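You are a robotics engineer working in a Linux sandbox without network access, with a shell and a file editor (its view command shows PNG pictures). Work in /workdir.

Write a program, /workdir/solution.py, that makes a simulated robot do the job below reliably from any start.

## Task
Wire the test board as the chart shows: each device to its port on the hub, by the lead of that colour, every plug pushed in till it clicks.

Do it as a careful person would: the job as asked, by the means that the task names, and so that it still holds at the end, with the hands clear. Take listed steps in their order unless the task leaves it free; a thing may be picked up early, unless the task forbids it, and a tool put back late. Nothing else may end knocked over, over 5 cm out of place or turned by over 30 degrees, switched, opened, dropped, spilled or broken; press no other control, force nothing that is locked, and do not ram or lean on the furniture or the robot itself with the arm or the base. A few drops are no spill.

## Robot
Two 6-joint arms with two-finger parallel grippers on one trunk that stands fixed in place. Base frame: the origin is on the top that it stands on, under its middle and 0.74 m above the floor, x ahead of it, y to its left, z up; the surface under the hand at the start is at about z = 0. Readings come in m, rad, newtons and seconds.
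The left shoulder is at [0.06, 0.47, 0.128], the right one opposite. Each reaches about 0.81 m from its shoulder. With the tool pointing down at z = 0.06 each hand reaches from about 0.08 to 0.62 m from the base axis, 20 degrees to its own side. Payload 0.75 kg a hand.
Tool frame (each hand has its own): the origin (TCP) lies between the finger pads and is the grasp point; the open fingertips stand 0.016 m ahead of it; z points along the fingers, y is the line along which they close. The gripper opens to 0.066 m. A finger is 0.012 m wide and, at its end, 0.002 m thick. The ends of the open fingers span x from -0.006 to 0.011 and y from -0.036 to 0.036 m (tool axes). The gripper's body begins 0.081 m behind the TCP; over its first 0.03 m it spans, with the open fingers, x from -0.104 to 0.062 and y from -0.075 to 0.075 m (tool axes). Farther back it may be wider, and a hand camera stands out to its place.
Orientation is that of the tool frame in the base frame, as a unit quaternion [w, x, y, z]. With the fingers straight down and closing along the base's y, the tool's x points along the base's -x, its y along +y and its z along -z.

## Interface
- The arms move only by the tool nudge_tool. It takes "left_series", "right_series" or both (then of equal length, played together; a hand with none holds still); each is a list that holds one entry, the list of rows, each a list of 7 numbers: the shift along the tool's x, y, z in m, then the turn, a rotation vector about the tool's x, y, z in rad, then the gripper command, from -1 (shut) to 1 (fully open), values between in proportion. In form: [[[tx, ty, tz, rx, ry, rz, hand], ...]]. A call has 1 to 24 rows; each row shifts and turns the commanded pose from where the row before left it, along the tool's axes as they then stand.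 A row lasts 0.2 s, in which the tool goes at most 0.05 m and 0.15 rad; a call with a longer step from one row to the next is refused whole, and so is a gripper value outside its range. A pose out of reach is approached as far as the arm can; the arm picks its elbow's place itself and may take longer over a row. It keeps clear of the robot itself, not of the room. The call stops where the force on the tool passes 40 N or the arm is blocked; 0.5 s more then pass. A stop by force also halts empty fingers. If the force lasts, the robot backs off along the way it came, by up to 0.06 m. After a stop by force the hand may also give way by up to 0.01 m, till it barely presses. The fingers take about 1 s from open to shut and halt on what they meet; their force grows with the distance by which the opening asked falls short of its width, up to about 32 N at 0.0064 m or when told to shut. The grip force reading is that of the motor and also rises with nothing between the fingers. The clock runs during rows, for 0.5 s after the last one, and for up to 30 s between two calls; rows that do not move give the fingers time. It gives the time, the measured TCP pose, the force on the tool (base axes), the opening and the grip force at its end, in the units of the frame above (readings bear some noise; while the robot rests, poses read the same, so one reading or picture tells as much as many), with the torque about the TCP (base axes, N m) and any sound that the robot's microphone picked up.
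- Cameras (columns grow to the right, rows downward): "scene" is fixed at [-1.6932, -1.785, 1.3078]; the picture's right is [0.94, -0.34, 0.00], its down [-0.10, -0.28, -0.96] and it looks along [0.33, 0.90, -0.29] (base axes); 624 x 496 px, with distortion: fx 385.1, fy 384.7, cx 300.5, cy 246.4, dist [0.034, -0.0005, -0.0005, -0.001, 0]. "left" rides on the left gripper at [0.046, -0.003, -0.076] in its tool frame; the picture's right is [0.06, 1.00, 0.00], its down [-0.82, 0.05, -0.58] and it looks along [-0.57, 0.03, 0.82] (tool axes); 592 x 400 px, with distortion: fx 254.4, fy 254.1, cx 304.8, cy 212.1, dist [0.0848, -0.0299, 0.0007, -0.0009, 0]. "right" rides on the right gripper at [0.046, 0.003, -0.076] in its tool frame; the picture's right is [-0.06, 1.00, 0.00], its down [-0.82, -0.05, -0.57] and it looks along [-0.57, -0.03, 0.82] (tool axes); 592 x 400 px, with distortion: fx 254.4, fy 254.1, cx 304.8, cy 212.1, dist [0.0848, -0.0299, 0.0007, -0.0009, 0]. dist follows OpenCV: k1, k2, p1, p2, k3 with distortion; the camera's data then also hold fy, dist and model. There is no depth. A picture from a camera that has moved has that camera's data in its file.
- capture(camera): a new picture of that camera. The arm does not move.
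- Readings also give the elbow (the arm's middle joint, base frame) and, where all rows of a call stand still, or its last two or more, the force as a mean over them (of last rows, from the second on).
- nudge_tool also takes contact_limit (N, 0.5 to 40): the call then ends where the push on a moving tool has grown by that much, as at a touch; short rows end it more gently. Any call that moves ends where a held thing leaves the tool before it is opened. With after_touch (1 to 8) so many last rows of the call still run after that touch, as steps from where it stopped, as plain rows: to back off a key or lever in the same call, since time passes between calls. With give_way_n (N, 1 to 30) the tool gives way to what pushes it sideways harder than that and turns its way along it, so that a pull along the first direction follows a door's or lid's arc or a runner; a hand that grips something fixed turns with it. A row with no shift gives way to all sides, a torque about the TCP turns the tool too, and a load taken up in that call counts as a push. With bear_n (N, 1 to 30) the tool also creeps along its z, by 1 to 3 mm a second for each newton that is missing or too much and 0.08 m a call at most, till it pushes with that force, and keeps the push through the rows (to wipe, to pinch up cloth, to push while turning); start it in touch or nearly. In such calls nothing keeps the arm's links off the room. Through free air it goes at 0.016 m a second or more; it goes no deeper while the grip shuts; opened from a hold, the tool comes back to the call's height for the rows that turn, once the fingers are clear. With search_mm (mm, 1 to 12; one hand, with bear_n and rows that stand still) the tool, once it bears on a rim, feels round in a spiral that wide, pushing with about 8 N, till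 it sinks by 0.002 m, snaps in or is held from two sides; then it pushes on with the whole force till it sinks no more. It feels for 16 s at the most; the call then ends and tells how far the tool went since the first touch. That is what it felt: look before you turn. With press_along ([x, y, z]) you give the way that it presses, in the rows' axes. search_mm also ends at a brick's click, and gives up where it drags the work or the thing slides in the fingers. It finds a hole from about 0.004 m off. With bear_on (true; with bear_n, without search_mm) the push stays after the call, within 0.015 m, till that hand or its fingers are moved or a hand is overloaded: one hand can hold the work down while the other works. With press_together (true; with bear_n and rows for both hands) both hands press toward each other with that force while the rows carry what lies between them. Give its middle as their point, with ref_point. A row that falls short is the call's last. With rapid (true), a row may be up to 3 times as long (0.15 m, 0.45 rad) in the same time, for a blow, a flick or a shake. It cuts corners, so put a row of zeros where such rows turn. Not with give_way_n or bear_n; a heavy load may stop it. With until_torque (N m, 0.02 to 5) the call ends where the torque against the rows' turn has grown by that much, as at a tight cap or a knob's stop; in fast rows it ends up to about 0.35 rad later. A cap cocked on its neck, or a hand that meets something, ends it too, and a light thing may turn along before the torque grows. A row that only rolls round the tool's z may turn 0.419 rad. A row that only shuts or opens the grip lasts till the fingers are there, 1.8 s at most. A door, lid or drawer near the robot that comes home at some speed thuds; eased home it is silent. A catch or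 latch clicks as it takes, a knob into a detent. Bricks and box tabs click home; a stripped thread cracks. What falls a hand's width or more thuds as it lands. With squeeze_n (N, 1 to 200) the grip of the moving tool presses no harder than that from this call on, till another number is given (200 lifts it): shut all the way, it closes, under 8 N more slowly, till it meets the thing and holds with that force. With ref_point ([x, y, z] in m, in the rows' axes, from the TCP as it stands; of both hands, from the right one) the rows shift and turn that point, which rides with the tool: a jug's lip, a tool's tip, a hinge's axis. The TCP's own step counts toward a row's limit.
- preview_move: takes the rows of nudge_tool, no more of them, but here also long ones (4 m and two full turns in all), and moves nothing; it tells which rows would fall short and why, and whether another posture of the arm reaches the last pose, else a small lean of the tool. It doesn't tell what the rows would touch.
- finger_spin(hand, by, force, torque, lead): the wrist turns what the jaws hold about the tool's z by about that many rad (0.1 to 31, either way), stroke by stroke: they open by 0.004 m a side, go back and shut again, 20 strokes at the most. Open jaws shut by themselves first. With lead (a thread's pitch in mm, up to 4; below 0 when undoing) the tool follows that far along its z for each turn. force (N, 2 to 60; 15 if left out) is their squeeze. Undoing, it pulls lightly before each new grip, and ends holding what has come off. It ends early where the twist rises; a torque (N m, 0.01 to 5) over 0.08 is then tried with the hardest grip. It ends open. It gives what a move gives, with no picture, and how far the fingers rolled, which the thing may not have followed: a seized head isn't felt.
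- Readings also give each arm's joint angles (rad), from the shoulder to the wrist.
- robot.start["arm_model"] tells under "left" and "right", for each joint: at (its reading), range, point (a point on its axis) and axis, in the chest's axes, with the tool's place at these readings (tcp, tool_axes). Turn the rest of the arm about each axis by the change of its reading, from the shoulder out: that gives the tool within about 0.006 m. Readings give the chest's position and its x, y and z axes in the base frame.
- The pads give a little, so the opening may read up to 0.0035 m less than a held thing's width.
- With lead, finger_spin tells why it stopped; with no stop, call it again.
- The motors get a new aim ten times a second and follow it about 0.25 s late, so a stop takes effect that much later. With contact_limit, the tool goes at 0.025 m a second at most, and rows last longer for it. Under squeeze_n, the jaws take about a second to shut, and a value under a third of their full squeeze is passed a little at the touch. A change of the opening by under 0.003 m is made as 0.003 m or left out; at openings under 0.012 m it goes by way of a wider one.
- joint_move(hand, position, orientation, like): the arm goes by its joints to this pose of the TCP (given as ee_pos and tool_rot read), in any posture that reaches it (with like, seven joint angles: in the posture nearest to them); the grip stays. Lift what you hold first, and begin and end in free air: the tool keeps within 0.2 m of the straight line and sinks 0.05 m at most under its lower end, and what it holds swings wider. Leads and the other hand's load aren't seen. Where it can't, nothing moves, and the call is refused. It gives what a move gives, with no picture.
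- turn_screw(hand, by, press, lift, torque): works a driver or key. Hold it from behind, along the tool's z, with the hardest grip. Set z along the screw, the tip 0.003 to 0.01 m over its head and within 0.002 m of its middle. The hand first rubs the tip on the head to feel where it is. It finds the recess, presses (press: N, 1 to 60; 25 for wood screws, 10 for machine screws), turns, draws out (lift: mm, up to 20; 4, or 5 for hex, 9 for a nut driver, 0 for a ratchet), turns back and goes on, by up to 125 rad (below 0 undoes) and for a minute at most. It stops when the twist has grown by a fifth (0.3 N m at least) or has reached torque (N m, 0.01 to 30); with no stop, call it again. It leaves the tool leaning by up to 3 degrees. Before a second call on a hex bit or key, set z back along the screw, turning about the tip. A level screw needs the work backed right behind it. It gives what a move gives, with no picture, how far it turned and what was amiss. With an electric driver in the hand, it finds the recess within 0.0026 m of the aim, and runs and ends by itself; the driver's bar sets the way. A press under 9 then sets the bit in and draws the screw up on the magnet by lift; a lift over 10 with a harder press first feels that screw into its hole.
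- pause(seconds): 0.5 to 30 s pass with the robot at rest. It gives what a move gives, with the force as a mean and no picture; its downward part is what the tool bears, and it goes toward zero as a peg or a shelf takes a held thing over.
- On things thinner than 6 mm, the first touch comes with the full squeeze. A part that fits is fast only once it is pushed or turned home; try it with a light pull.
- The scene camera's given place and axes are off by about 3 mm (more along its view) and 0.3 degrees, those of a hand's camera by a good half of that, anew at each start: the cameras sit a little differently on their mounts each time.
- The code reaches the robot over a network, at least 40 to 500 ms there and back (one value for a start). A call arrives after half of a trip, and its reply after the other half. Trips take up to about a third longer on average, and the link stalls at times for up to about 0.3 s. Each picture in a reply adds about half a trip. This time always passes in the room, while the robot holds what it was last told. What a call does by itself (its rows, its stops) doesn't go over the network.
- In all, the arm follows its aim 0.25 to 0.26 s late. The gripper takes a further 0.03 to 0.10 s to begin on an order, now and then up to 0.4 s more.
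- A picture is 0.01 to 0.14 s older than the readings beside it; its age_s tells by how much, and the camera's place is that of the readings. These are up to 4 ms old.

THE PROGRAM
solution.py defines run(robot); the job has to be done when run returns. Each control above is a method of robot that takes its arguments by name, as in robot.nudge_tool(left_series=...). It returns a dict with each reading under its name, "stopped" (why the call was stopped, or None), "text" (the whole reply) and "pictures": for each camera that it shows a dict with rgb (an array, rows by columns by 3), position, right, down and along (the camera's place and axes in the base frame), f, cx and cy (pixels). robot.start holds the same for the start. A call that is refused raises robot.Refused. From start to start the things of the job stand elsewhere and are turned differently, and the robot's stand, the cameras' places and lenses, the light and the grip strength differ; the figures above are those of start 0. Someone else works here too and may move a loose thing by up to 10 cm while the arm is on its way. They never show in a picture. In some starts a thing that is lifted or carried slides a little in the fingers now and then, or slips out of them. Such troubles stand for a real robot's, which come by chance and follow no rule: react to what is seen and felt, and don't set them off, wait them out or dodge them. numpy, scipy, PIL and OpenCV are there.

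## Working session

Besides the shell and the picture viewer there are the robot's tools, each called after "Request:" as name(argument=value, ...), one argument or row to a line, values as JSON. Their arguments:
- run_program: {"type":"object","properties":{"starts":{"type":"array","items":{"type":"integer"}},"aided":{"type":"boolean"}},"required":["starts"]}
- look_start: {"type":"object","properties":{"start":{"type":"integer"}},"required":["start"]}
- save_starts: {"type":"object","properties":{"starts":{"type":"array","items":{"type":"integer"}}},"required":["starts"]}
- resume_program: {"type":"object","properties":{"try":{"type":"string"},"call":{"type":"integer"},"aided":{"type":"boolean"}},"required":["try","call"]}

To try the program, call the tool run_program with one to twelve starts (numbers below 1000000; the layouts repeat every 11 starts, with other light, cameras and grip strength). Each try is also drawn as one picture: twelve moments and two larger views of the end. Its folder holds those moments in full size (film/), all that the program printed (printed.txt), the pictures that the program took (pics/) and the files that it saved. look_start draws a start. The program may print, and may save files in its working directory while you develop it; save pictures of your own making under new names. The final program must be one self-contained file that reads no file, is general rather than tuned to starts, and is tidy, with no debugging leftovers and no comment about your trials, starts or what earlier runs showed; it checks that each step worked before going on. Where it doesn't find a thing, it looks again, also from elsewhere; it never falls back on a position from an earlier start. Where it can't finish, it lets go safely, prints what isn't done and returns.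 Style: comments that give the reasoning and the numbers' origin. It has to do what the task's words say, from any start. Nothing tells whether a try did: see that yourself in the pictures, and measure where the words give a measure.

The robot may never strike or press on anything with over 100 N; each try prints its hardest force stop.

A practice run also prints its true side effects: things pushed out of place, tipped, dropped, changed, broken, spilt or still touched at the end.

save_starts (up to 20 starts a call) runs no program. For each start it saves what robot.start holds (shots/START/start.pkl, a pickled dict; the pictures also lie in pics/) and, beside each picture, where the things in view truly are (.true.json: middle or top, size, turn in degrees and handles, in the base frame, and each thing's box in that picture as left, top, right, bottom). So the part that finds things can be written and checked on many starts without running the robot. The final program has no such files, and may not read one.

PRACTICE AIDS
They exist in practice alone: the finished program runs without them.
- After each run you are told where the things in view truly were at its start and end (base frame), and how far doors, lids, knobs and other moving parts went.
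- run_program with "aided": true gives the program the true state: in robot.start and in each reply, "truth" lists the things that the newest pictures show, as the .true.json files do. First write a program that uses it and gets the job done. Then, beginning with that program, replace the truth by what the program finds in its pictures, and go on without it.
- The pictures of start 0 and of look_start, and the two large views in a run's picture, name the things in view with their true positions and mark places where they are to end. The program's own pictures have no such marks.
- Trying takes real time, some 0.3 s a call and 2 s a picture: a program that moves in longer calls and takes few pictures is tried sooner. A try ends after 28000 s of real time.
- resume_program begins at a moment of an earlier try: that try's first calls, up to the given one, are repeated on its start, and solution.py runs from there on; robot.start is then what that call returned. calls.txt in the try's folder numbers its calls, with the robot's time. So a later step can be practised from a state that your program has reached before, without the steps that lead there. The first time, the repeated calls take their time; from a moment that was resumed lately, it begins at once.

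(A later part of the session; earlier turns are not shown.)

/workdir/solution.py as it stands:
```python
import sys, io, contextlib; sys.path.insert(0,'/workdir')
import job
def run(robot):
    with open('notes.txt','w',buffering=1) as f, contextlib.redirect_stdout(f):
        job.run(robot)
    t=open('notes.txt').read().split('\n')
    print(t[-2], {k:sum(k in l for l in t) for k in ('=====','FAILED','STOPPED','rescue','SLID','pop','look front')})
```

```bash
cd /workdir && ls && wc -l core.py job.py solution.py && cat core.py
```

```text
__pycache__
act.py
ba2.pkl
ba2.py
bposes.pkl
cal.pkl
cam.py
core.py
dev.py
f1.py
f2.py
geo.py
job.py
k1.py
k2.py
k3.py
kin.py
ortho.png
ortho.py
pics
plane.pkl
plugobs.pkl
runs
s1.py
s2.py
s3.py
s4.py
s5.py
sfm.pkl
sfm.py
sfm_tr.py
shots
solution.py
start0
t1.py
t2.py
t3.py
t4.py
tr.py
tracks.pkl
v
vw.py
  501 core.py
  415 job.py
    7 solution.py
  923 total
import numpy as np
import cv2
from scipy.spatial.transform import Rotation
from scipy.ndimage import gaussian_filter1d

MM = 0.001
DEG = np.pi / 180

SOCKET_Z = 40 * MM
# name: (y, shape, grey level of the face around it relative to the socket's rim)
SOCKETS = {
    "battery": (330 * MM, "round", 0.45), "drive": (252 * MM, "block", 0.6), "arm": (182 * MM, "block", 0.45),
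    "POWER": (119 * MM, "round", 0.12), "1": (85 * MM, "block", 0.12), "2": (51 * MM, "block", 0.12),
    "3": (17 * MM, "block", 0.12), "4": (-17 * MM, "block", 0.12), "5": (-51 * MM, "block", 0.12),
    "USB": (-85 * MM, "flat", 0.12), "LAMP": (-119 * MM, "round", 0.12),
    "sensor": (-182 * MM, "block", 0.45), "camera": (-252 * MM, "flat", 1.3), "lamp": (-324 * MM, "round", 0.9),
}
MOUTH = {"block": (13.0 * MM, 8.9 * MM), "flat": (13.0 * MM, 5.4 * MM), "round": (6.1 * MM, 6.1 * MM)}
RIM = 0.9 * MM
PLANK_EDGE = np.array([4.5, 0.5]) * MM
# y from, y to, colour
BOXES = [(0.296, 0.364, (25, 65, 125)), (0.224, 0.280, (90, 88, 85)), (0.154, 0.210, (150, 25, 15)),
         (-0.140, 0.140, (35, 32, 27)), (-0.210, -0.154, (20, 100, 90)), (-0.280, -0.224, (180, 168, 150)),
         (-0.354, -0.294, (185, 140, 10))]
FINGER_OUTLINE = np.array([(9, 0, 16), (-2, 0, 16), (-10, 0, -50), (-10, 0, -66), (10, 80, -66), (21, 80, -40), (21, 21, -40)]) * MM
PLANK_RGB = (100, 75, 35)
TABLE_RGB = np.array([75.0, 100.0, 62.0])


def pose(position=(0, 0, 0), rotation=None):
    T = np.eye(4)
    T[:3, 3] = position
    if rotation is not None:
        T[:3, :3] = rotation
    return T


def rotvec(v):
    return cv2.Rodrigues(np.asarray(v, float))[0]


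def step_pose(v):
    return pose(v[:3], rotvec(v[3:6]))


def inverse(T):
    return pose(-T[:3, :3].T @ T[:3, 3], T[:3, :3].T)


def apply(T, points):
    return np.asarray(points, float) @ T[:3, :3].T + T[:3, 3]


def difference(A, B):
    """Shift and turn that lead from pose B to pose A, in the axes that both are given in."""
    return np.r_[A[:3, 3] - B[:3, 3], Rotation.from_matrix(A[:3, :3] @ B[:3, :3].T).as_rotvec()]


def nearest_rotation(M):
    u, _, vt = np.linalg.svd(np.asarray(M, float))
    return u @ vt


def hand_down(position, lean=0.0, yaw=0.0):
    return pose(position, rotvec([0, 0, yaw]) @ rotvec([0, -lean, 0]) @ np.diag([-1.0, 1.0, -1.0]))


def jacobian(f, x, eps=1e-5):
    f0 = f(x)
    return f0, np.array([(f(x + eps * e) - f0) / eps for e in np.eye(len(x))]).T


class Picture:
    def __init__(self, data):
        self.rgb = np.asarray(data["rgb"]).astype(np.float32)
        self.grey = self.rgb.mean(axis=2)
        self.focal = np.array([data["f"], data.get("fy", data["f"])], float)
        self.centre = np.array([data["cx"], data["cy"]], float)
        self.dist = np.array(data.get("dist", np.zeros(5)), float)
        self.reading = pose(data["position"], nearest_rotation(np.array([data["right"], data["down"], data["along"]]).T))
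        self.pose = self.reading
        self.clear = np.ones(self.grey.shape, np.float32)

    def project(self, points, camera=None):
        camera = self.pose if camera is None else camera
        return self.pixels((np.asarray(points, float) - camera[:3, 3]) @ camera[:3, :3])

    def pixels(self, c):
        depth = np.maximum(c[..., 2], 1e-4)
        x, y = c[..., 0] / depth, c[..., 1] / depth
        r2 = np.minimum(x * x + y * y, 2.5)
        k1, k2, p1, p2, k3 = self.dist.tolist()
        k = 1 + r2 * (k1 + r2 * (k2 + r2 * k3))
        xy = np.clip(x * y, -2, 2)
        u = x * k + 2 * p1 * xy + p2 * (r2 + 2 * np.minimum(x * x, r2))
        v = y * k + 2 * p2 * xy + p1 * (r2 + 2 * np.minimum(y * y, r2))
        return np.clip(np.stack([u, v], -1) * self.focal + self.centre, -5000, 5000)

    @staticmethod
    def sample(image, pixels):
        uv = pixels.astype(np.float32)
        return cv2.remap(image, uv[..., 0], uv[..., 1], cv2.INTER_LINEAR)

    def mask_fingers(self, mount, gap):
        for side in (-1, 1):
            corners = (FINGER_OUTLINE + [0, gap / 2, 0]) * [1, side, 1]
            outline = np.concatenate([np.linspace(a, b, 8) for a, b in zip(corners, np.roll(corners, -1, axis=0))])
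            cv2.fillPoly(self.clear, [np.round(self.project(outline, mount)).astype(np.int32)], 0.0)
        self.clear[:2] = 0

    def mask_solid(self, corners):
        seen_from = apply(inverse(self.pose), corners)
        if seen_from[:, 2].min() > 0.02:
            cv2.fillConvexPoly(self.clear, cv2.convexHull(np.round(self.pixels(seen_from)).astype(np.int32)), 0.0)


def face_grid(y, z):
    return np.stack(np.broadcast_arrays(0.0, y[None, :], z[:, None]), -1)


def peak_offset(before, at, after):
    curve = before - 2 * at + after
    return 0.5 * (before - after) / curve if curve < 0 else 0.0


def guess_board(picture):
    points, colours = [], []
    for y0, y1, rgb in BOXES:
        for y in np.linspace(y0 + 0.007, y1 - 0.007, int((y1 - y0) / 0.03) + 2):
            points += [(0, y, 0.022), (0, y, 0.046), (0.006, y, 0.065), (0.004, y, 0.006), (-0.01, y, 0)]
            colours += [rgb, rgb, rgb, PLANK_RGB, TABLE_RGB]
    points, wanted = np.array(points, np.float32), np.log(np.array(colours, np.float32) + 15)
    image = np.log(balanced(picture) + 15)
    eye, axes = picture.reading[:3, 3], picture.reading[:3, :3]

    def poses(v):
        boards = Rotation.from_rotvec(v[:, 2:3] * [0, 0, 1]).as_matrix()
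        turns = boards.transpose(0, 2, 1) @ Rotation.from_rotvec(v[:, 3:6]).as_matrix() @ axes
        return np.einsum("nji,nj->ni", boards, eye - v[:, [0, 1, 6]]), turns

    def score(v):
        places, turns = poses(v)
        uv = picture.pixels((points - places[:, None].astype(np.float32)) @ turns.astype(np.float32))
        off = picture.sample(image, uv) - wanted
        light = off.mean(-1)
        miss = ((off - light[..., None]) ** 2).sum(-1) / 0.3 ** 2 + light ** 2 / 0.6 ** 2
        fit = ((np.exp(-miss / 2) - 0.3) * picture.sample(picture.clear, uv)).sum(1)
        return fit - 0.5 * ((v[:, 3:] / errors) ** 2).sum(1)

    errors = np.r_[[3 * DEG] * 3, 6 * MM]
    random = np.random.default_rng(0)
    v = np.c_[random.uniform([0.15, -0.25, -20 * DEG], [0.7, 0.25, 20 * DEG], (30000, 3)),
              random.normal(0, errors, (30000, 4))]
    for k in range(14):
        scores = score(v)
        best = v[np.argsort(-scores)[:max(20, int(400 * 0.75 ** k))]]
        a, b, c = (best[random.integers(len(best), size=2500)] for _ in range(3))
        jitter = random.normal(0, np.r_[10 * MM, 10 * MM, 1.5 * DEG, errors / 3], a.shape) * 0.82 ** k
        v = np.r_[best, a + jitter + (b - c) * random.choice([0, 0.5], (2500, 1))]
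    places, turns = poses(v[:1])
    return scores.max(), pose([v[0, 0], v[0, 1], 0], rotvec([0, 0, v[0, 2]])), pose(places[0], turns[0])


def balanced(picture):
    r, g, b = np.moveaxis(picture.rgb, -1, 0)
    table = (g > 1.1 * r) & (g > 1.25 * b) & (g < 2.2 * r) & (g > 30) & (picture.clear > 0)
    if table.sum() < 500:
        return picture.rgb
    return (picture.rgb * TABLE_RGB / np.median(picture.rgb[table], axis=0)).astype(np.float32)


def socket_pattern(shape, level, cell, blur):
    half = np.array(MOUTH[shape]) / 2
    ny, nz = np.ceil((half + RIM + 2 * MM) / cell).astype(int)
    y, z = np.abs(np.arange(-ny, ny + 1) * cell)[None], np.abs(np.arange(-nz, nz + 1) * cell)[:, None]
    outside = np.hypot(y, z) - half[0] if shape == "round" else np.maximum(y - half[0], z - half[1])
    ramp = lambda d: np.clip(d / cell + 0.5, 0, 1)
    pattern = 0.06 + 0.94 * ramp(outside) + (level - 1) * ramp(outside - RIM)
    return cv2.GaussianBlur(pattern.astype(np.float32), (0, 0), blur[0] / cell, sigmaY=blur[1] / cell)


def find_sockets(picture, reach, skip=()):
    found = []
    cell = 0.3 * MM
    for name, (y, shape, level) in SOCKETS.items():
        centre = np.array([0, y, SOCKET_Z])
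        uv = picture.project([centre, centre + [0, MM, 0], centre + [0, 0, MM]])
        scale = np.linalg.norm(uv[1:] - uv[0], axis=1) / MM
        if name in skip or scale.min() < 0.4 / MM or picture.sample(picture.clear, uv[None, :1])[0, 0] < 1:
            continue
        pattern = socket_pattern(shape, level, cell, 0.8 / scale)
        n = int(reach / cell) + 1
        nz, ny = np.array(pattern.shape) // 2 + n
        pixels = picture.project(face_grid(y + np.arange(-ny, ny + 1) * cell, SOCKET_Z + np.arange(-nz, nz + 1) * cell))
        patch = picture.sample(picture.grey, pixels)
        sharp = lambda a: a - 0.8 * cv2.GaussianBlur(a, (0, 0), 2 * MM / cell, borderType=cv2.BORDER_REPLICATE)
        match = cv2.matchTemplate(sharp(patch), sharp(pattern), cv2.TM_CCOEFF_NORMED)
        i, j = np.unravel_index(np.argmax(match), match.shape)
        if not (0 < i < 2 * n and 0 < j < 2 * n) or match[i, j] < 0.65:
            continue
        dz = (i - n + peak_offset(*match[i - 1:i + 2, j])) * cell
        dy = (j - n + peak_offset(*match[i, j - 1:j + 2])) * cell
        found.append((name, centre, picture.project(centre + [0, dy, dz]), match[i, j]))
    return found


def find_plank_edge(picture, reach):
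    found = []
    cell = 0.25 * MM
    offsets = np.arange(-reach - 3 * MM, reach + 3 * MM, cell)
    for y in np.arange(-0.36, 0.361, 0.024):
        point = np.array([PLANK_EDGE[0], y, PLANK_EDGE[1]])
        pixels = picture.project(point + face_grid(np.linspace(-8 * MM, 8 * MM, 12), offsets))
        if picture.sample(picture.clear, pixels).min() < 1:
            continue
        rgb = np.median(picture.sample(picture.rgb, pixels), axis=1)
        scale = np.linalg.norm(pixels[-1, 0] - pixels[0, 0]) / len(offsets)
        slope = gaussian_filter1d(rgb[:, 0] - rgb[:, 1], 1.0 / scale, order=1)
        k = int(np.argmax(slope))
        n = int(3 * MM / cell)
        if not n <= k < len(slope) - n:
            continue
        table, wood = rgb[k - n], rgb[k + n]
        if not (table[1] > 1.05 * table[0] and 1.05 * wood[1] < wood[0] < 1.6 * wood[1] and wood[1] > 1.2 * wood[2]):
            continue
        seen = point + [0, 0, offsets[k] + cell * peak_offset(*slope[k - 1:k + 2])]
        a, b = picture.project([seen, seen + [0, MM, 0]])
        along = (b - a) / np.linalg.norm(b - a)
        found.append((point, a, np.array([-along[1], along[0]])))
    return found


BODY = np.array([28, 15, 14]) * MM
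ROUNDING = 1.8 * MM
BOOT_LENGTH, BOOT_RADIUS = 10 * MM, 4.5 * MM
HUES = {"red": (-20, 18), "orange": (18, 38), "yellow": (38, 64), "blue": (195, 245), "purple": (250, 320)}


def colour_mask(picture, colour):
    rgb = cv2.GaussianBlur(picture.rgb, (0, 0), 0.6)
    hue, saturation, value = np.moveaxis(cv2.cvtColor(rgb, cv2.COLOR_RGB2HSV), -1, 0)
    table = (hue > 70) & (hue < 140) & (saturation > 0.14) & (value > 40) & (picture.clear > 0)
    green = np.median(rgb[table], axis=0) if table.sum() > 500 else np.array([111.0, 136.0, 97.0])
    if colour == "white":
        redder = rgb[..., 0] / (rgb[..., 1] + 1) > 1.13 * green[0] / green[1]
        mask = redder & (saturation < 0.33) & (value > 0.6 * green[1]) & (rgb[..., 0] < 1.22 * rgb[..., 1])
    else:
        low, high = HUES[colour]
        mask = ((hue - low) % 360 < high - low) & (saturation > (0.3 if low > 180 else 0.45)) & (value > 0.3 * green[1])
    return mask.astype(np.float32)


def body_outline(eye):
    """Points on the plug's outline as seen from `eye`, and the outward direction at each (plug frame)."""
    core = BODY / 2 - ROUNDING
    points, normals = [], []
    for axis in range(3):
        j, k = (axis + 1) % 3, (axis + 2) % 3
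        for sj in (-1, 1):
            for sk in (-1, 1):
                corner, normal = np.zeros(3), np.zeros(3)
                corner[j], corner[k] = sj * core[j], sk * core[k]
                view = eye - corner
                normal[j], normal[k] = view[k], -view[j]
                normal /= np.linalg.norm(normal)
                normal *= np.sign(normal[j] * sj + normal[k] * sk)
                if min(normal[j] * sj, normal[k] * sk) < 0:
                    continue
                for t in np.linspace(-1, 1, (14, 12, 7)[axis]):
                    points.append(corner + ROUNDING * normal + np.eye(3)[axis] * t * core[axis])
                    normals.append(normal)
    points, normals = np.array(points), np.array(normals)
    rays = (points - eye) / np.linalg.norm(points - eye, axis=1, keepdims=True)
    keep = np.ones(len(points), bool)
    for back in np.linspace(2 * MM, 2 * BOOT_LENGTH, 12):
        radius = np.interp(back, [0, BOOT_LENGTH], [BOOT_RADIUS, 3 * MM]) + 0.6 * MM
        keep &= np.linalg.norm(np.cross(rays, [-BODY[0] / 2 - back, 0, 0] - eye), axis=1) > radius
    return points[keep], normals[keep]


def outline_edges(picture, mask, plug, camera, reach):
    points, normals = body_outline(apply(inverse(plug), camera[:3, 3]))
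    uv = picture.project(apply(plug, points), camera)
    out = picture.project(apply(plug, points + MM * normals), camera) - uv
    out /= np.linalg.norm(out, axis=1, keepdims=True)
    offsets = np.arange(-reach - 3, reach + 3.01, 0.25)
    lines = uv[:, None] + offsets[None, :, None] * out[:, None]
    inside = picture.sample(mask, lines)
    clear = picture.sample(picture.clear, lines)
    rgb = np.mean([picture.sample(picture.rgb, lines + s * out[:, None, ::-1] * [1, -1]) for s in (-1, 0, 1)], axis=0)
    window = np.lib.stride_tricks.sliding_window_view
    own, light = window(inside, 6, axis=1).mean(-1), window(rgb.max(-1), 6, axis=1).mean(-1)
    leaves = (own[:, 1:-18] > 0.7) & ((own[:, 18:-1] < 0.5) | (light[:, 18:-1] < 0.6 * light[:, 1:-18]))
    seen = window(clear, 25, axis=1).min(-1) > 0.99
    strength = np.linalg.norm(gaussian_filter1d(rgb, 3, axis=1, order=1), axis=2)
    peak = (strength[:, 12:-12] >= strength[:, 11:-13]) & (strength[:, 12:-12] > strength[:, 13:-11])
    worth = strength[:, 12:-12] * (peak & seen & leaves) / (1 + (offsets[12:-12] / reach) ** 2)
    found = []
    for i, k in enumerate(np.argmax(worth, axis=1)):
        if worth[i, k] > 0:
            offset = offsets[k + 12] + 0.25 * peak_offset(*strength[i, k + 11:k + 14])
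            found.append((points[i], uv[i] + out[i] * offset, out[i]))
    return found, len(points)


def fit_plug(picture, mask, expected, spread, camera, reaches=(6, 3, 2)):
    v = np.zeros(6)
    information = np.diag(1 / np.asarray(spread) ** 2)
    share = 0.0
    for reach in reaches:
        found, total = outline_edges(picture, mask, expected @ step_pose(v), camera, reach)
        if len(found) < 8:
            return expected @ step_pose(v), 0.0
        points, seen, normals = (np.array(column) for column in zip(*found))
        misses = lambda w: ((picture.project(apply(expected @ step_pose(w), points), camera) - seen) * normals).sum(1) / 0.6
        for tolerance in (2 * reach, reach, 1.5):
            r, J = jacobian(misses, v)
            weight = 1 / (1 + (r / tolerance) ** 2)
            v = v - np.linalg.solve(information + J.T @ (J * weight[:, None]), J.T @ (weight * r) + information @ v)
        share = np.sum(np.abs(misses(v)) < 2) / total
    return expected @ step_pose(v), share


LYING = np.r_[20 * MM, 20 * MM, 0.5 * MM, 1 * DEG, 1 * DEG, 30 * DEG]
PROPPED = np.r_[20 * MM, 20 * MM, 3 * MM, 15 * DEG, 10 * DEG, 30 * DEG]
HALF_TURN = pose(rotation=np.diag([-1.0, -1.0, 1.0]))


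def box_corners(x0, x1, width, height):
    return np.array([(x, y * width / 2, z * height / 2) for x in (x0, x1) for y in (-1, 1) for z in (-1, 1)])


PLUG_PARTS = [box_corners(-14 * MM, 14 * MM, 14 * MM, 13 * MM), box_corners(-24 * MM, -14 * MM, 6.5 * MM, 6.5 * MM),
              box_corners(-34 * MM, -24 * MM, 3.5 * MM, 3.5 * MM)]


def heading(plug):
    return np.arctan2(plug[1, 0], plug[0, 0])


def boot_evidence(picture, mask, plug):
    pixels = picture.project(apply(plug, [[(x * MM, 0, MM) for x in range(-26, -17)]]))
    return np.mean((picture.sample(mask, pixels) - 0.5) * picture.sample(picture.clear, pixels))


def find_plugs(picture, colour):
    mask = colour_mask(picture, colour)
    eye, level = picture.pose[:3, 3], BODY[2] / 2
    xs = np.arange(eye[0] - 0.3, min(eye[0] + 0.4, -5 * MM), MM)
    ys = np.arange(eye[1] - 0.35, eye[1] + 0.35, MM)
    if len(xs) < 20:
        return []
    pixels = picture.project(np.stack(np.broadcast_arrays(xs[:, None], ys[None], level), -1))
    known = picture.sample(picture.clear, pixels)
    plan = picture.sample(mask, pixels) * known
    disc = lambda size: cv2.getStructuringElement(cv2.MORPH_ELLIPSE, (size, size))
    solid = cv2.morphologyEx((plan > 0.5).astype(np.uint8), cv2.MORPH_OPEN, disc(7))
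    solid = cv2.morphologyEx(cv2.morphologyEx(solid, cv2.MORPH_CLOSE, disc(9)), cv2.MORPH_OPEN, disc(11))
    _, _, stats, middles = cv2.connectedComponentsWithStats(solid)
    plugs = []
    for area, (j, i) in zip(stats[1:, cv2.CC_STAT_AREA], middles[1:]):
        if not 200 < area < 2500:
            continue
        i0, j0 = max(int(i) - 36, 0), max(int(j) - 36, 0)
        window, weight = (a[i0:int(i) + 37, j0:int(j) + 37] for a in (plan, known))
        trials = []
        for yaw in np.arange(0, 360, 10) * DEG:
            for ahead in (0, 3 * MM):
                plug = pose([xs[0] + i * MM, ys[0] + j * MM, level], rotvec([0, 0, yaw])) @ pose([ahead, 0, 0])
                drawn = np.zeros_like(window)
                for part in PLUG_PARTS:
                    p = apply(plug, part)
                    p = eye + (p - eye) * ((level - eye[2]) / (p[:, 2:] - eye[2]))
                    corners = ((p[:, 1::-1] - [ys[j0], xs[i0]]) / MM * 4).astype(np.int32)
                    cv2.fillConvexPoly(drawn, cv2.convexHull(corners), 1.0, shift=2)
                trials.append(((drawn * window).sum() / (np.maximum(drawn, window) * weight).sum(), plug))
        rough = max(trials, key=lambda trial: trial[0])[1]
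        plug, share = fit_plug(picture, mask, rough, LYING, picture.pose)
        if share < 0.85:
            propped, better = fit_plug(picture, mask, rough @ pose([0, 0, 2 * MM]), PROPPED, picture.pose)
            if better > share + 0.15:
                plug, share = propped, better
        lead = boot_evidence(picture, mask, plug) - boot_evidence(picture, mask, plug @ HALF_TURN)
        middle_seen = picture.sample(picture.clear, picture.project(apply(plug, PLUG_PARTS[0][None]))).mean()
        if share > 0.5 and abs(lead) > 0.15 and middle_seen > 0.7:
            plugs.append((plug if lead > 0 else plug @ HALF_TURN, share))
    return plugs


class Kinematics:
    JOINTS = [0, 1, 3, 4, 5, 6]

    def __init__(self, model, chest):
        self.home = np.array(model["at"], float)[self.JOINTS]
        self.range = np.array(model["range"], float)[self.JOINTS]
        self.points = apply(chest, np.array(model["point"], float)[self.JOINTS])
        axes = np.array(model["axis"], float)[self.JOINTS] @ chest[:3, :3].T
        self.axes = axes / np.linalg.norm(axes, axis=1, keepdims=True)
        self.tool = chest @ pose(model["tcp"], nearest_rotation(np.array(model["tool_axes"]).T))

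    def forward(self, q, with_jacobian=False):
        T, axes, points = np.eye(4), [], []
        for axis, point, angle in zip(self.axes, self.points, q - self.home):
            axes.append(T[:3, :3] @ axis)
            points.append(apply(T, point))
            R = rotvec(axis * angle)
            T = T @ pose(point - R @ point, R)
        T = T @ self.tool
        if not with_jacobian:
            return T
        return T, np.vstack([np.cross(axes, T[:3, 3] - np.array(points)).T, np.array(axes).T])

    def solve(self, target, q):
        q = np.array(q, float)
        for _ in range(60):
            T, J = self.forward(q, True)
            error = difference(target, T)
            if np.abs(error).max() < 1e-7:
                break
            change = np.linalg.solve(J.T @ J + 1e-6 * np.eye(6), J.T @ error)
            q += change * min(1.0, 0.3 / np.abs(change).max())
        return q


class Calibration:
    LOCAL = np.r_[[0.35 * MM] * 3, [0.1 * DEG] * 3]

    def __init__(self, kinematics, mount):
        self.kinematics, self.mount = kinematics, mount
        self.reset(np.eye(4))

    def reset(self, board):
        self.state = np.zeros(24)
        self.state[:6] = difference(inverse(board), np.eye(4))
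        spread = np.r_[20 * MM, 20 * MM, 2 * MM, 0.2 * DEG, 0.2 * DEG, 4 * DEG,
                       np.array([1, 1, 1.5, 3.5, 3.5, 3.5]) * DEG, [1.5 * MM] * 3, [0.25 * DEG] * 3, self.LOCAL]
        self.covariance = np.diag(spread ** 2)
        self.q = None

    def tool(self, q, state=None):
        s = self.state if state is None else state
        return step_pose(s[:6]) @ self.kinematics.forward(q + s[6:12]) @ step_pose(s[18:])

    def camera_on_tool(self, state=None):
        return self.mount @ step_pose((self.state if state is None else state)[12:18])

    def camera(self, q, state=None):
        return self.tool(q, state) @ self.camera_on_tool(state)

    def joints_for(self, target, q):
        s = self.state
        return self.kinematics.solve(inverse(step_pose(s[:6])) @ target @ inverse(step_pose(s[18:])), q + s[6:12]) - s[6:12]

    def moved_to(self, q):
        if self.q is not None:
            keep = 0.9 * np.exp(-np.linalg.norm(q - self.q) / 0.4)
            fade = np.r_[np.ones(18), [keep] * 6]
            self.state = self.state * fade
            self.covariance = self.covariance * np.outer(fade, fade)
            self.covariance[18:, 18:] += np.diag(self.LOCAL ** 2) * (1 - keep ** 2)
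        self.q = q

    def update(self, picture, q, skip=(), guess=None):
        self.moved_to(q)
        prior, information = self.state.copy(), np.linalg.inv(self.covariance)
        state, covariance, used = prior.copy(), self.covariance, []
        for _ in range(0 if guess is None else 3):
            r, J = jacobian(lambda s: difference(self.camera(q, s), guess) / MM, state)
            state = state - np.linalg.solve(information + J.T @ J, J.T @ r + information @ (state - prior))
        for _ in range(4):
            picture.pose = self.camera(q, state)
            ahead = np.array([0, np.clip(picture.pose[1, 3], -0.33, 0.33), SOCKET_Z])
            on_camera = apply(inverse(picture.pose), ahead)
            _, J = jacobian(lambda s: apply(self.camera(q, s), on_camera), state)
            reach = np.clip(4 * np.sqrt(np.trace(J @ covariance @ J.T)), 3 * MM, 14 * MM)
            sockets, edge = find_sockets(picture, reach, skip), find_plank_edge(picture, min(reach, 9 * MM))
            if len(sockets) + len(edge) == 0:
                break
            points = np.array([s[1] for s in sockets for _ in (0, 1)] + [e[0] for e in edge])
            seen = np.array([s[2] for s in sockets for _ in (0, 1)] + [e[1] for e in edge])
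            normals = np.array([n for _ in sockets for n in ((1, 0), (0, 1))] + [e[2] for e in edge], float)
            noise = np.r_[[0.2 + 2 * max(0, 0.9 - s[3]) for s in sockets for _ in (0, 1)], [0.7] * len(edge)]
            misses = lambda s: ((picture.project(points, self.camera(q, s)) - seen) * normals).sum(1) / noise
            for tolerance in (30, 10, 5, 3, 2, 2):
                r, J = jacobian(misses, state)
                size = np.abs(r)
                size[:2 * len(sockets)] = np.repeat(np.hypot(*r[:2 * len(sockets)].reshape(-1, 2).T), 2)
                weight = 1 / (1 + (size / tolerance) ** 2) ** 2
                covariance = np.linalg.inv(information + J.T @ (J * weight[:, None]))
                state = state - covariance @ (J.T @ (weight * r) + information @ (state - prior))
            used = [s[0] for s, w in zip(sockets, weight[::2]) if w > 0.15]
            if reach < 5 * MM:
                break
        self.state, self.covariance = state, covariance
        picture.pose = self.camera(q)
        return used


def read_pose(reply, hand):
    w, x, y, z = reply[hand + "_tool_rot"]
    return pose(reply[hand + "_ee_pos"], Rotation.from_quat([x, y, z, w]).as_matrix())
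```

```bash
cd /workdir && sed -n 1,420p job.py
```

```text
from core import *  # DBG
import pickle, time  # DBG
np.set_printoptions(precision=1, suppress=True, linewidth=190)  # DBG
LOG = []  # DBG
def show(v): return np.r_[v[:3] / MM, v[3:6] / DEG].round(1)  # DBG
def where(T): return show(difference(T, np.eye(4)))  # DBG
def note(*a): print(len([e for e in LOG if e["kind"] == "look"]), *a)  # DBG

WIRING = {"red": ("battery", "POWER"), "yellow": ("drive", "2"), "blue": ("arm", "1"),
          "purple": ("sensor", "4"), "white": ("camera", "USB"), "orange": ("lamp", "LAMP")}
NOSE = {"round": 8 * MM, "flat": 8 * MM, "block": 12 * MM}
STIFFNESS = np.array([70.0, 200.0, 240.0, 60.0, 100.0, 60.0])
PLAY = np.array([4, 7, 7, 2, 2, 3]) * 1e-3
LEAN = 12 * DEG
TRAVEL_Z = 0.095
CARRY = np.array([-0.075, 0.063])


class Stopped(Exception):
    """A move ended early: the arm met something, or what it held has left the fingers."""


class Arm:
    def __init__(self, robot, hand):
        self.robot, self.hand, start = robot, hand, robot.start
        self.side = 1 if hand == "left" else -1
        self.kinematics = Kinematics(start["arm_model"][hand], pose(start["chest position"]))
        self.mount = inverse(read_pose(start, hand)) @ Picture(start["pictures"][hand]).reading
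        self.calibration = Calibration(self.kinematics, self.mount)
        self.grip, self.bias, self.heard, self.parked = 1.0, np.zeros(6), "", False
        self.read(start)
        self.command = self.reading

    def read(self, reply):
        self.reading = read_pose(reply, self.hand)
        self.q = self.kinematics.solve(self.reading, np.array(reply[self.hand + "_joint angles"])[Kinematics.JOINTS])
        self.gap = reply[self.hand + "_finger_gap"]
        self.heard += " " + str(reply.get("heard", ""))
        self.force = np.array(reply[self.hand + "_ft_force"])  # DBG

    @property
    def tool(self):
        return self.calibration.tool(self.q)

    def rows_to(self, goal, speed):
        change, begin, rows = difference(goal, self.command), self.command, []
        count = int(max(np.linalg.norm(change[:3]) / 0.03, np.linalg.norm(change[3:]) / 0.09) / speed) + 1
        for share in (1 - np.cos(np.pi * np.arange(1, count + 1) / count)) / 2:
            step = pose(begin[:3, 3] + share * change[:3], rotvec(share * change[3:]) @ begin[:3, :3])
            rows.append([*difference(inverse(self.command) @ step, np.eye(4)).tolist(), self.grip])
            self.command = step
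        return rows

    def send(self, rows, rest=1, **options):
        rows, self.parked = rows + [[0.0] * 6 + [self.grip]] * rest, False
        for first in range(0, len(rows), 24):
            reply = self.robot.nudge_tool(**{self.hand + "_series": [rows[first:first + 24]]}, **options)
            self.read(reply)
            LOG.append(dict(kind="move", hand=self.hand, command=self.command, tool=self.tool, reply={k: v for k, v in reply.items() if k != "pictures"}))  # DBG
            if "heard" in reply: note("HEARD", reply["heard"])  # DBG
            if reply["stopped"]:
                note("STOPPED", reply["stopped"], where(self.tool)[:3])  # DBG
                self.command = self.reading
                raise Stopped(reply["stopped"])

    def reaches(self, target):
        q = self.calibration.joints_for(target, self.q)
        low, high = self.kinematics.range.T
        error = difference(self.calibration.tool(q), target)
        return np.abs(error).max() < MM and np.all((q > low + 0.03) & (q < high - 0.03))

    def go(self, *targets, speed=0.9, push=0.0, learn=0.0):
        rows, q = [], self.q
        for target in targets:
            goal = self.calibration.joints_for(target, q)
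            aim = goal + self.bias + PLAY * np.clip((goal - q) / 0.003, -1, 1)
            if push:
                tool, J = self.kinematics.forward(goal + self.calibration.state[6:12], True)
                force = tool[:3, :3] @ target[0, :3] * push
                aim += J.T @ np.r_[force, np.cross(tool[:3, 2] * 13 * MM, force)] / STIFFNESS
            rows, q = rows + self.rows_to(self.kinematics.forward(aim), speed), goal
        self.send(rows)
        self.bias += learn * np.clip(q - self.q, -0.012, 0.012)
        error = difference(self.tool, targets[-1])
        if np.abs(error[:3]).max() > 0.005: note("   off", show(error), self.force, "at", where(targets[-1])[:3])  # DBG
        return error

    def settle(self, target, tolerance, tries, axes=(0, 1, 2)):
        error = difference(self.tool, target)
        for n in range(tries):
            if np.linalg.norm(error[list(axes)]) < tolerance and np.linalg.norm(error[:3]) < 3 * MM:
                break
            error = self.go(target, speed=0.3, learn=0.5)
        note("   settled", n, show(error), self.force)  # DBG
        return error

    def set_opening(self, gap):
        self.grip = float(np.clip(gap / 0.033 - 1, -1, 1))

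    def move_fingers(self, gap):
        self.set_opening(gap)
        self.send([], rest=2)

    def travel(self, target):
        here, path = self.tool, []
        level = max(TRAVEL_Z, min(here[2, 3], target[2, 3]))
        if here[2, 3] < level - 5 * MM:
            path.append(here @ pose([0, 0, -(level - here[2, 3]) / abs(here[2, 2])]))
        if target[2, 3] < level - 5 * MM:
            path.append(target @ pose([0, 0, -(level - target[2, 3]) / abs(target[2, 2])]))
        return self.go(*path, target)

    def capture(self):
        reply = self.robot.capture(camera=self.hand)
        picture = Picture(reply["pictures"][self.hand])
        picture.mask_fingers(self.mount, self.gap)
        self.reading = picture.reading @ inverse(self.mount)
        self.q = self.kinematics.solve(self.reading, self.q)
        picture.pose = self.calibration.camera(self.q)
        LOG.append(dict(kind="look", hand=self.hand, tag="", pic=reply["pictures"][self.hand], q=self.q, gap=self.gap, pose=picture.pose, tool=self.tool, truth=reply.get("truth")))  # DBG
        return picture

    def find_board(self):
        for x, z, lean in ((0.2, 0.2, 35), (0.2, 0.22, 20), (0.28, 0.2, 42), (0.15, 0.25, 28)):
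            self.send(self.rows_to(hand_down([x, 0.16 * self.side, z], lean * DEG), 0.9))
            for closer in (False, True):
                if closer:
                    self.go(hand_down([-0.11, 0.14 * self.side, 0.14], 40 * DEG))
                picture = self.capture()
                score, board, camera = guess_board(picture)
                self.calibration.reset(board)
                sockets = self.calibration.update(picture, self.q, guess=camera)
                note("board", self.hand, round(score), len(sockets), where(board))  # DBG
                if score < 10:
                    break
                if closer and len(sockets) >= 6:
                    return True
        return False

    def park(self):
        if not self.parked:
            if self.tool[2, 3] < TRAVEL_Z:
                self.travel(self.tool @ pose([0, 0, -0.09]))
            self.send(self.rows_to(hand_down([0.24, 0.36 * self.side, 0.25]), 0.9))
            self.parked = True


def seat(socket, out=0.0):
    return pose([-BODY[0] / 2 - out, SOCKETS[socket][0], SOCKET_Z])


def grasp_pose(plug, lean=LEAN, along=0.0, turn=0.0, raised=0.0):
    point = apply(plug, [along, 0, 0])
    tip_z = max(point[2] - 4.5 * MM, 2.5 * MM) + raised
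    hand = hand_down([0, 0, 0], lean, heading(plug) + turn)
    lowest = min(apply(hand, [(-6 * MM, 0, 16 * MM), (9 * MM, 0, 16 * MM)])[:, 2])
    pads = apply(hand, [1.5 * MM, 0, 11 * MM])
    return pose([point[0] - pads[0], point[1] - pads[1], tip_z - lowest]) @ hand


def hand_points(gap):
    finger = [(x, side * (gap / 2 + y), z) for side in (-1, 1) for z in np.arange(-40, 17, 4) * MM
              for x in np.linspace(-6 * MM + (z - 16 * MM) * 0.06, 10 * MM - (z - 16 * MM) * 0.2, 4)
              for y in np.linspace(0, 2 * MM - (z - 16 * MM) * 0.34, 3)]
    body = [(x, y, -81 * MM) for x in np.linspace(-0.104, 0.062, 9) for y in np.linspace(-0.075, 0.075, 9)]
    camera = [(x, y, -60 * MM) for x in (0.03, 0.066) for y in (-0.022, 0, 0.022)]
    return np.array(finger + body + camera)


class Job:
    def __init__(self, robot):
        self.arms = [Arm(robot, "left"), Arm(robot, "right")]
        self.wiring = WIRING
        self.seated = set()
        self.loose = {colour: [] for colour in WIRING}

    def use(self, arm):
        for other in self.arms:
            if other is not arm:
                other.park()
        return arm

    def look(self, arm, held=None, tag=""):
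        picture = arm.capture()
        before = picture.pose  # DBG
        solids = [seat(socket) for socket in self.seated] + ([] if held is None else [arm.tool @ held])
        open_view = picture.clear.copy()
        for plug in solids:
            picture.mask_solid(apply(plug, box_corners(-26 * MM, 15 * MM, 17 * MM, 16 * MM)))
        used = arm.calibration.update(picture, arm.q, self.seated)
        picture.open_view = open_view
        LOG[-1].update(tag=tag, pose=picture.pose, tool=arm.tool, seated=set(self.seated), used=used)  # DBG
        if np.abs(difference(picture.pose, before)[:3]).max() > MM or tag == "front": note("   look", tag, used, show(difference(picture.pose, before)))  # DBG
        return picture

    def note_plugs(self, picture, colours):
        for colour in colours:
            found = find_plugs(picture, colour)
            in_view = lambda plug: picture.sample(picture.clear, picture.project(apply(plug, 1.5 * PLUG_PARTS[0][None]))).min() > 0.99
            apart = lambda plug: all(np.linalg.norm(plug[:3, 3] - new[:3, 3]) > 0.02 for new, _ in found)
            kept = [plug for plug in self.loose[colour] if apart(plug) and not in_view(plug)]
            self.loose[colour] = ([plug for plug, _ in sorted(found, key=lambda f: -f[1])] + kept)[:len(self.open_sockets(colour))]
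            if found: note("   seen", colour, [(where(p)[[0, 1, 2, 5]], round(float(s), 2)) for p, s in found])  # DBG

    def open_sockets(self, colour):
        return [socket for socket in self.wiring[colour] if socket not in self.seated]

    def view(self, arm, x, y, height, colours):
        for lean in np.array([5, -10, -25, -38]) * DEG:
            eye = np.array([x - height * np.tan(lean + 11 * DEG), y, height])
            hand = hand_down([0, 0, 0], lean)
            target = pose(eye - apply(hand, arm.mount[:3, 3])) @ hand
            on_base = arm.kinematics.forward(arm.calibration.joints_for(target, arm.q))
            if on_base[0, 3] > 0.15 and target[0, 3] < 0.03 and arm.reaches(target):
                self.use(arm).set_opening(0.066)
                arm.travel(target)
                self.note_plugs(self.look(arm, tag="view"), colours)
                return True
        return False

    def survey(self, arm, colours, enough=lambda: False):
        for x, y in ((-0.07, 0.1), (-0.07, 0.33), (-0.19, 0.33), (-0.19, 0.1), (-0.31, 0.1), (-0.31, 0.3)):
            if not enough():
                self.view(arm, x, y * arm.side, 0.25, colours)

    def locate(self, arm, colour):
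        wanted = len(self.open_sockets(colour))
        if self.loose[colour]:
            x, y = np.mean([plug[:2, 3] for plug in self.loose[colour]], axis=0)
            self.view(arm, min(x, -0.06), y, 0.22, self.wiring)
        for searcher in sorted(self.arms, key=lambda a: a is not arm):
            self.survey(searcher, self.wiring, lambda: len(self.loose[colour]) >= wanted)
        return self.loose[colour]

    def clearance(self, target, gap):
        boxes = [((0, -0.39, 0), (0.1, 0.39, 0.066)), ((0.005, 0.15, 0), (0.1, 0.29, 0.122)), ((0.005, -0.36, 0), (0.1, -0.15, 0.122))]
        boxes += [(seat(s)[:3, 3] - [0.024, 0.0075, 0.007], seat(s)[:3, 3] + [0.014, 0.0075, 0.007]) for s in self.seated]
        points = np.concatenate([apply(target, hand_points(gap) - [0, 0, back]) for back in (0, 0.015, 0.03, 0.05)])
        return min(np.linalg.norm(np.maximum(np.maximum(low - points, points - high), 0), axis=1).min() for low, high in boxes)

    def plan_grasp(self, arm, plug):
        """(hand pose, opening, whether this grip is fit for plugging in), or None."""
        for lean in (12, 20, 4):
            for along in (-1, -5):
                target = grasp_pose(plug, lean * DEG, along * MM)
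                if self.clearance(target, 0.028) > 4 * MM and arm.reaches(target) and arm.reaches(target @ pose([0, 0, -0.06])):
                    return target, 0.028, True
        ways = [(lean, along, turn) for lean in (-20, -8, 12, 25, 36) for along in (0, -9, -19, -32) for turn in (0, 25, -25, 180, 155, -155)]
        for lean, along, turn in sorted(ways, key=lambda w: abs(w[0] - 12) / 25 - w[1] / 12 + abs(np.sin(w[2] * DEG)) * 4):
            gap = 0.028 if turn % 180 == 0 else 0.038
            target = grasp_pose(plug, lean * DEG, along * MM, turn * DEG)
            if self.clearance(target, gap) > 3 * MM and arm.reaches(target) and arm.reaches(target @ pose([0, 0, -0.06])):
                note("rescue", lean, along, turn)  # DBG
                return target, gap, False
        return None

    def pick(self, arm, colour, plug):
        for _ in range(3):
            plan = self.plan_grasp(arm, plug)
            if plan is None:
                raise Stopped("no way to grip it")
            target, gap, _ = plan
            hover = target @ pose([6 * MM, 0, -0.035])
            arm.set_opening(gap)
            if np.linalg.norm(difference(arm.tool, hover) * [1, 1, 1, 0.1, 0.1, 0.1]) > 0.012:
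                arm.travel(hover)
            picture = self.look(arm, tag="hover")
            self.note_plugs(picture, [colour])
            found = [p for p, _ in find_plugs(picture, colour)]
            if not found:
                raise Stopped("the plug is no longer there")
            expected, plug = plug, min(found, key=lambda p: np.linalg.norm(p[:3, 3] - plug[:3, 3]))
            if np.linalg.norm(difference(plug, expected) * [1, 1, 1, 0.03, 0.03, 0.03]) < 0.008:
                break
        plan = self.plan_grasp(arm, plug)
        if plan is None:
            raise Stopped("no way to grip it")
        target, gap, fit_to_plug = plan
        arm.go(target @ pose([0, 0, -0.016]), speed=0.4, learn=0.5)
        arm.go(target, speed=0.3)
        error = arm.settle(target, 1.5 * MM, 2)
        if np.linalg.norm(error[:3]) > 4 * MM:
            raise Stopped("the fingers did not get down beside the plug")
        arm.move_fingers(0)
        held = inverse(arm.tool) @ plug
        note("grip", arm.gap, where(held))  # DBG
        if fit_to_plug:
            axis = held[:3, 0] * [1, 0, 1] / np.linalg.norm(held[::2, 0])
            held = pose(held[:3, 3] * [1, 0, 1], np.c_[axis, [0, 1, 0], np.cross(axis, [0, 1, 0])])
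        self.loose[colour] = [p for p in self.loose[colour] if np.linalg.norm(p[:3, 3] - plug[:3, 3]) > 0.02]
        return held, fit_to_plug and 0.012 < arm.gap < 0.0155

    def put_down(self, arm, colour, held):
        plug = arm.tool @ held
        turn = np.clip(-heading(plug), -60 * DEG, 60 * DEG)
        place = [min(plug[0, 3] - 0.02, -0.09), plug[1, 3], plug[2, 3] + 3 * MM]
        hand = pose(place, rotvec([0, 0, turn]) @ plug[:3, :3]) @ inverse(held)
        lowest = min(apply(hand, hand_points(arm.gap))[:, 2].min(), apply(hand @ held, PLUG_PARTS[0])[:, 2].min())
        arm.go(pose(np.array(place) - plug[:3, 3]) @ arm.tool, hand, pose([0, 0, 2 * MM - lowest]) @ hand, speed=0.5)
        self.loose[colour].append(arm.tool @ held)
        arm.move_fingers(0.028)

    def fit_held(self, arm, picture, colour, held):
        picture.clear = np.ones_like(picture.clear)
        mask, camera = colour_mask(picture, colour), arm.calibration.camera_on_tool()
        near, share = fit_plug(picture, mask, held, np.r_[0.5 * MM, MM, 0.4 * MM, DEG, 0.6 * DEG, DEG], camera)
        far, far_share = fit_plug(picture, mask, held, np.r_[5 * MM, MM, 4 * MM, DEG, 10 * DEG, DEG], camera, (16, 10, 6, 3, 2))
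        slid = np.linalg.norm(difference(far, held) * [1, 0, 1, 0, 0.03, 0]) > 2.5 * MM and far_share >= share
        note("   held", show(difference(near, held)), round(share, 2), show(difference(far, held)), round(far_share, 2), "SLID" * int(slid))  # DBG
        return (far, far_share) if slid else (near, share)

    def press_home(self, arm, socket, held, aim):
        nose = NOSE[SOCKETS[socket][1]]
        grip, arm.heard = inverse(held), ""
        arm.go(aim @ seat(socket, nose - 2 * MM) @ grip, speed=0.1)
        steer = np.zeros(3)
        for step, push in enumerate((7, 12, 17, 21, 24, 25, 26, 26, 26)):
            off = difference(arm.tool @ held, seat(socket))
            note("   push", push, show(off), arm.force)  # DBG
            out = -off[0]
            if "snap" in arm.heard or (step >= 3 and out > nose - 1.5 * MM):
                break
            steer = np.clip(steer - 0.7 * (off[:3] - aim[:3, 3]) * [0, 1, 1], -5 * MM, 5 * MM)
            arm.go(pose(steer) @ aim @ seat(socket, out - 1.5 * MM) @ grip, speed=0.1, push=push)
        arm.go(arm.tool, speed=0.2)
        return "snap" in arm.heard

    def plug_in(self, arm, colour, socket, held):
        nose = NOSE[SOCKETS[socket][1]]
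        plug = arm.tool @ held
        x, y = min(plug[0, 3], CARRY[0]), SOCKETS[socket][0]
        path = [pose([x, plug[1, 3], plug[2, 3] + 8 * MM], plug[:3, :3]), pose([x, plug[1, 3], CARRY[1]], plug[:3, :3]),
                pose([CARRY[0], y, CARRY[1]]), seat(socket, nose + 0.018)]
        arm.go(*[p @ inverse(held) for p in path], speed=0.6)
        for dy, dz in ((0, 0), (0, 0), (0, 1.2), (1.2, 0), (-1.2, 0), (0, -1.2)):
            picture = self.look(arm, held, tag="front")
            held, share = self.fit_held(arm, picture, colour, held)
            if share < 0.4 or not 0.012 < arm.gap < 0.0155:
                break
            aim = pose([0, dy * MM, dz * MM])
            arm.go(aim @ seat(socket, nose + 8 * MM) @ inverse(held), speed=0.3, learn=0.5)
            arm.settle(aim @ seat(socket, nose + 2 * MM) @ inverse(held), 0.8 * MM, 6, axes=(1, 2))
            try:
                clicked = self.press_home(arm, socket, held, aim)
            except Stopped:
                clicked = "snap" in arm.heard
            if clicked:
                arm.move_fingers(0.024)
                arm.go(arm.tool @ pose([0.01, 0, -0.04]), speed=0.5)
                return True
            self.look(arm, held, tag="failed")  # DBG
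            arm.go(pose([-(nose + 0.018), 0, 0]) @ arm.tool, speed=0.3)
        self.put_down(arm, colour, held)
        return False

    def seat_error(self, picture, colour, socket):
        clear, picture.clear = picture.clear, picture.open_view
        plug, share = fit_plug(picture, colour_mask(picture, colour), seat(socket), np.r_[6 * MM, 0.5 * MM, 0.4 * MM, DEG, DEG, DEG], picture.pose, (10, 6, 3, 2))
        picture.clear = clear
        note("SEAT", socket, show(difference(plug, seat(socket))), round(share, 2))  # DBG
        return seat(socket)[0, 3] - plug[0, 3], share

    def connect_one(self, colour):
        sockets = sorted(self.open_sockets(colour), key=lambda s: SOCKETS[s][0])
        arm = self.arms[0 if np.mean([SOCKETS[s][0] for s in self.wiring[colour]]) > 0 else 1]
        plugs = sorted(self.locate(arm, colour), key=lambda p: p[1, 3])
        if not plugs:
            raise Stopped("no loose plug found")
        if len(plugs) == 2:
            spreads = [plugs[0][1, 3] - SOCKETS[sockets[0]][0], SOCKETS[sockets[1]][0] - plugs[1][1, 3]]
            plug, socket = plugs[int(np.argmax(spreads))], sockets[int(np.argmax(spreads))]
        else:
            plug, socket = plugs[0], min(sockets, key=lambda s: abs(SOCKETS[s][0] - plugs[0][1, 3]))
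        note("=====", colour, socket, where(plug), time.strftime("%X"))  # DBG
        held, fit_to_plug = self.pick(self.use(arm), colour, plug)
        if not fit_to_plug:
            self.put_down(arm, colour, held)
        elif self.plug_in(arm, colour, socket, held):
            self.seated.add(socket)
            self.seat_error(self.look(arm, tag="seat"), colour, socket)

    def recover(self):
        for arm in self.arms:
            if arm.gap < 0.02:
                arm.move_fingers(0.028)

    def run(self):
        for arm in self.arms:
            if not self.use(arm).find_board():
                return
            for x, y, z, lean, yaw in ((-0.09, 0.26, 0.1, 28, -15), (-0.1, 0.08, 0.08, 24, 15)):
                arm.go(hand_down([x, y * arm.side, z], lean * DEG, yaw * arm.side * DEG))
                self.look(arm, tag="calibrate")
            self.survey(arm, self.wiring)
        nearness = lambda colour: max([plug[0, 3] for plug in self.loose[colour]], default=-1)
        side = lambda colour: SOCKETS[self.wiring[colour][0]][0] > 0
        for colour in sorted(self.wiring, key=lambda c: (side(c), -nearness(c))):
            for _ in range(6):
                if self.open_sockets(colour):
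                    try:
                        self.connect_one(colour)
                    except Stopped as reason:
                        note("FAILED", colour, reason)  # DBG
                        self.recover()
        for arm in self.arms:
            arm.park()


def run(robot):
    job = Job(robot)
    try:
        job.run()
    finally:
        pickle.dump(dict(log=LOG, start=robot.start), open("log.pkl", "wb"))  # DBG
        print("not done:", [s for c in job.wiring for s in job.open_sockets(c)])
```

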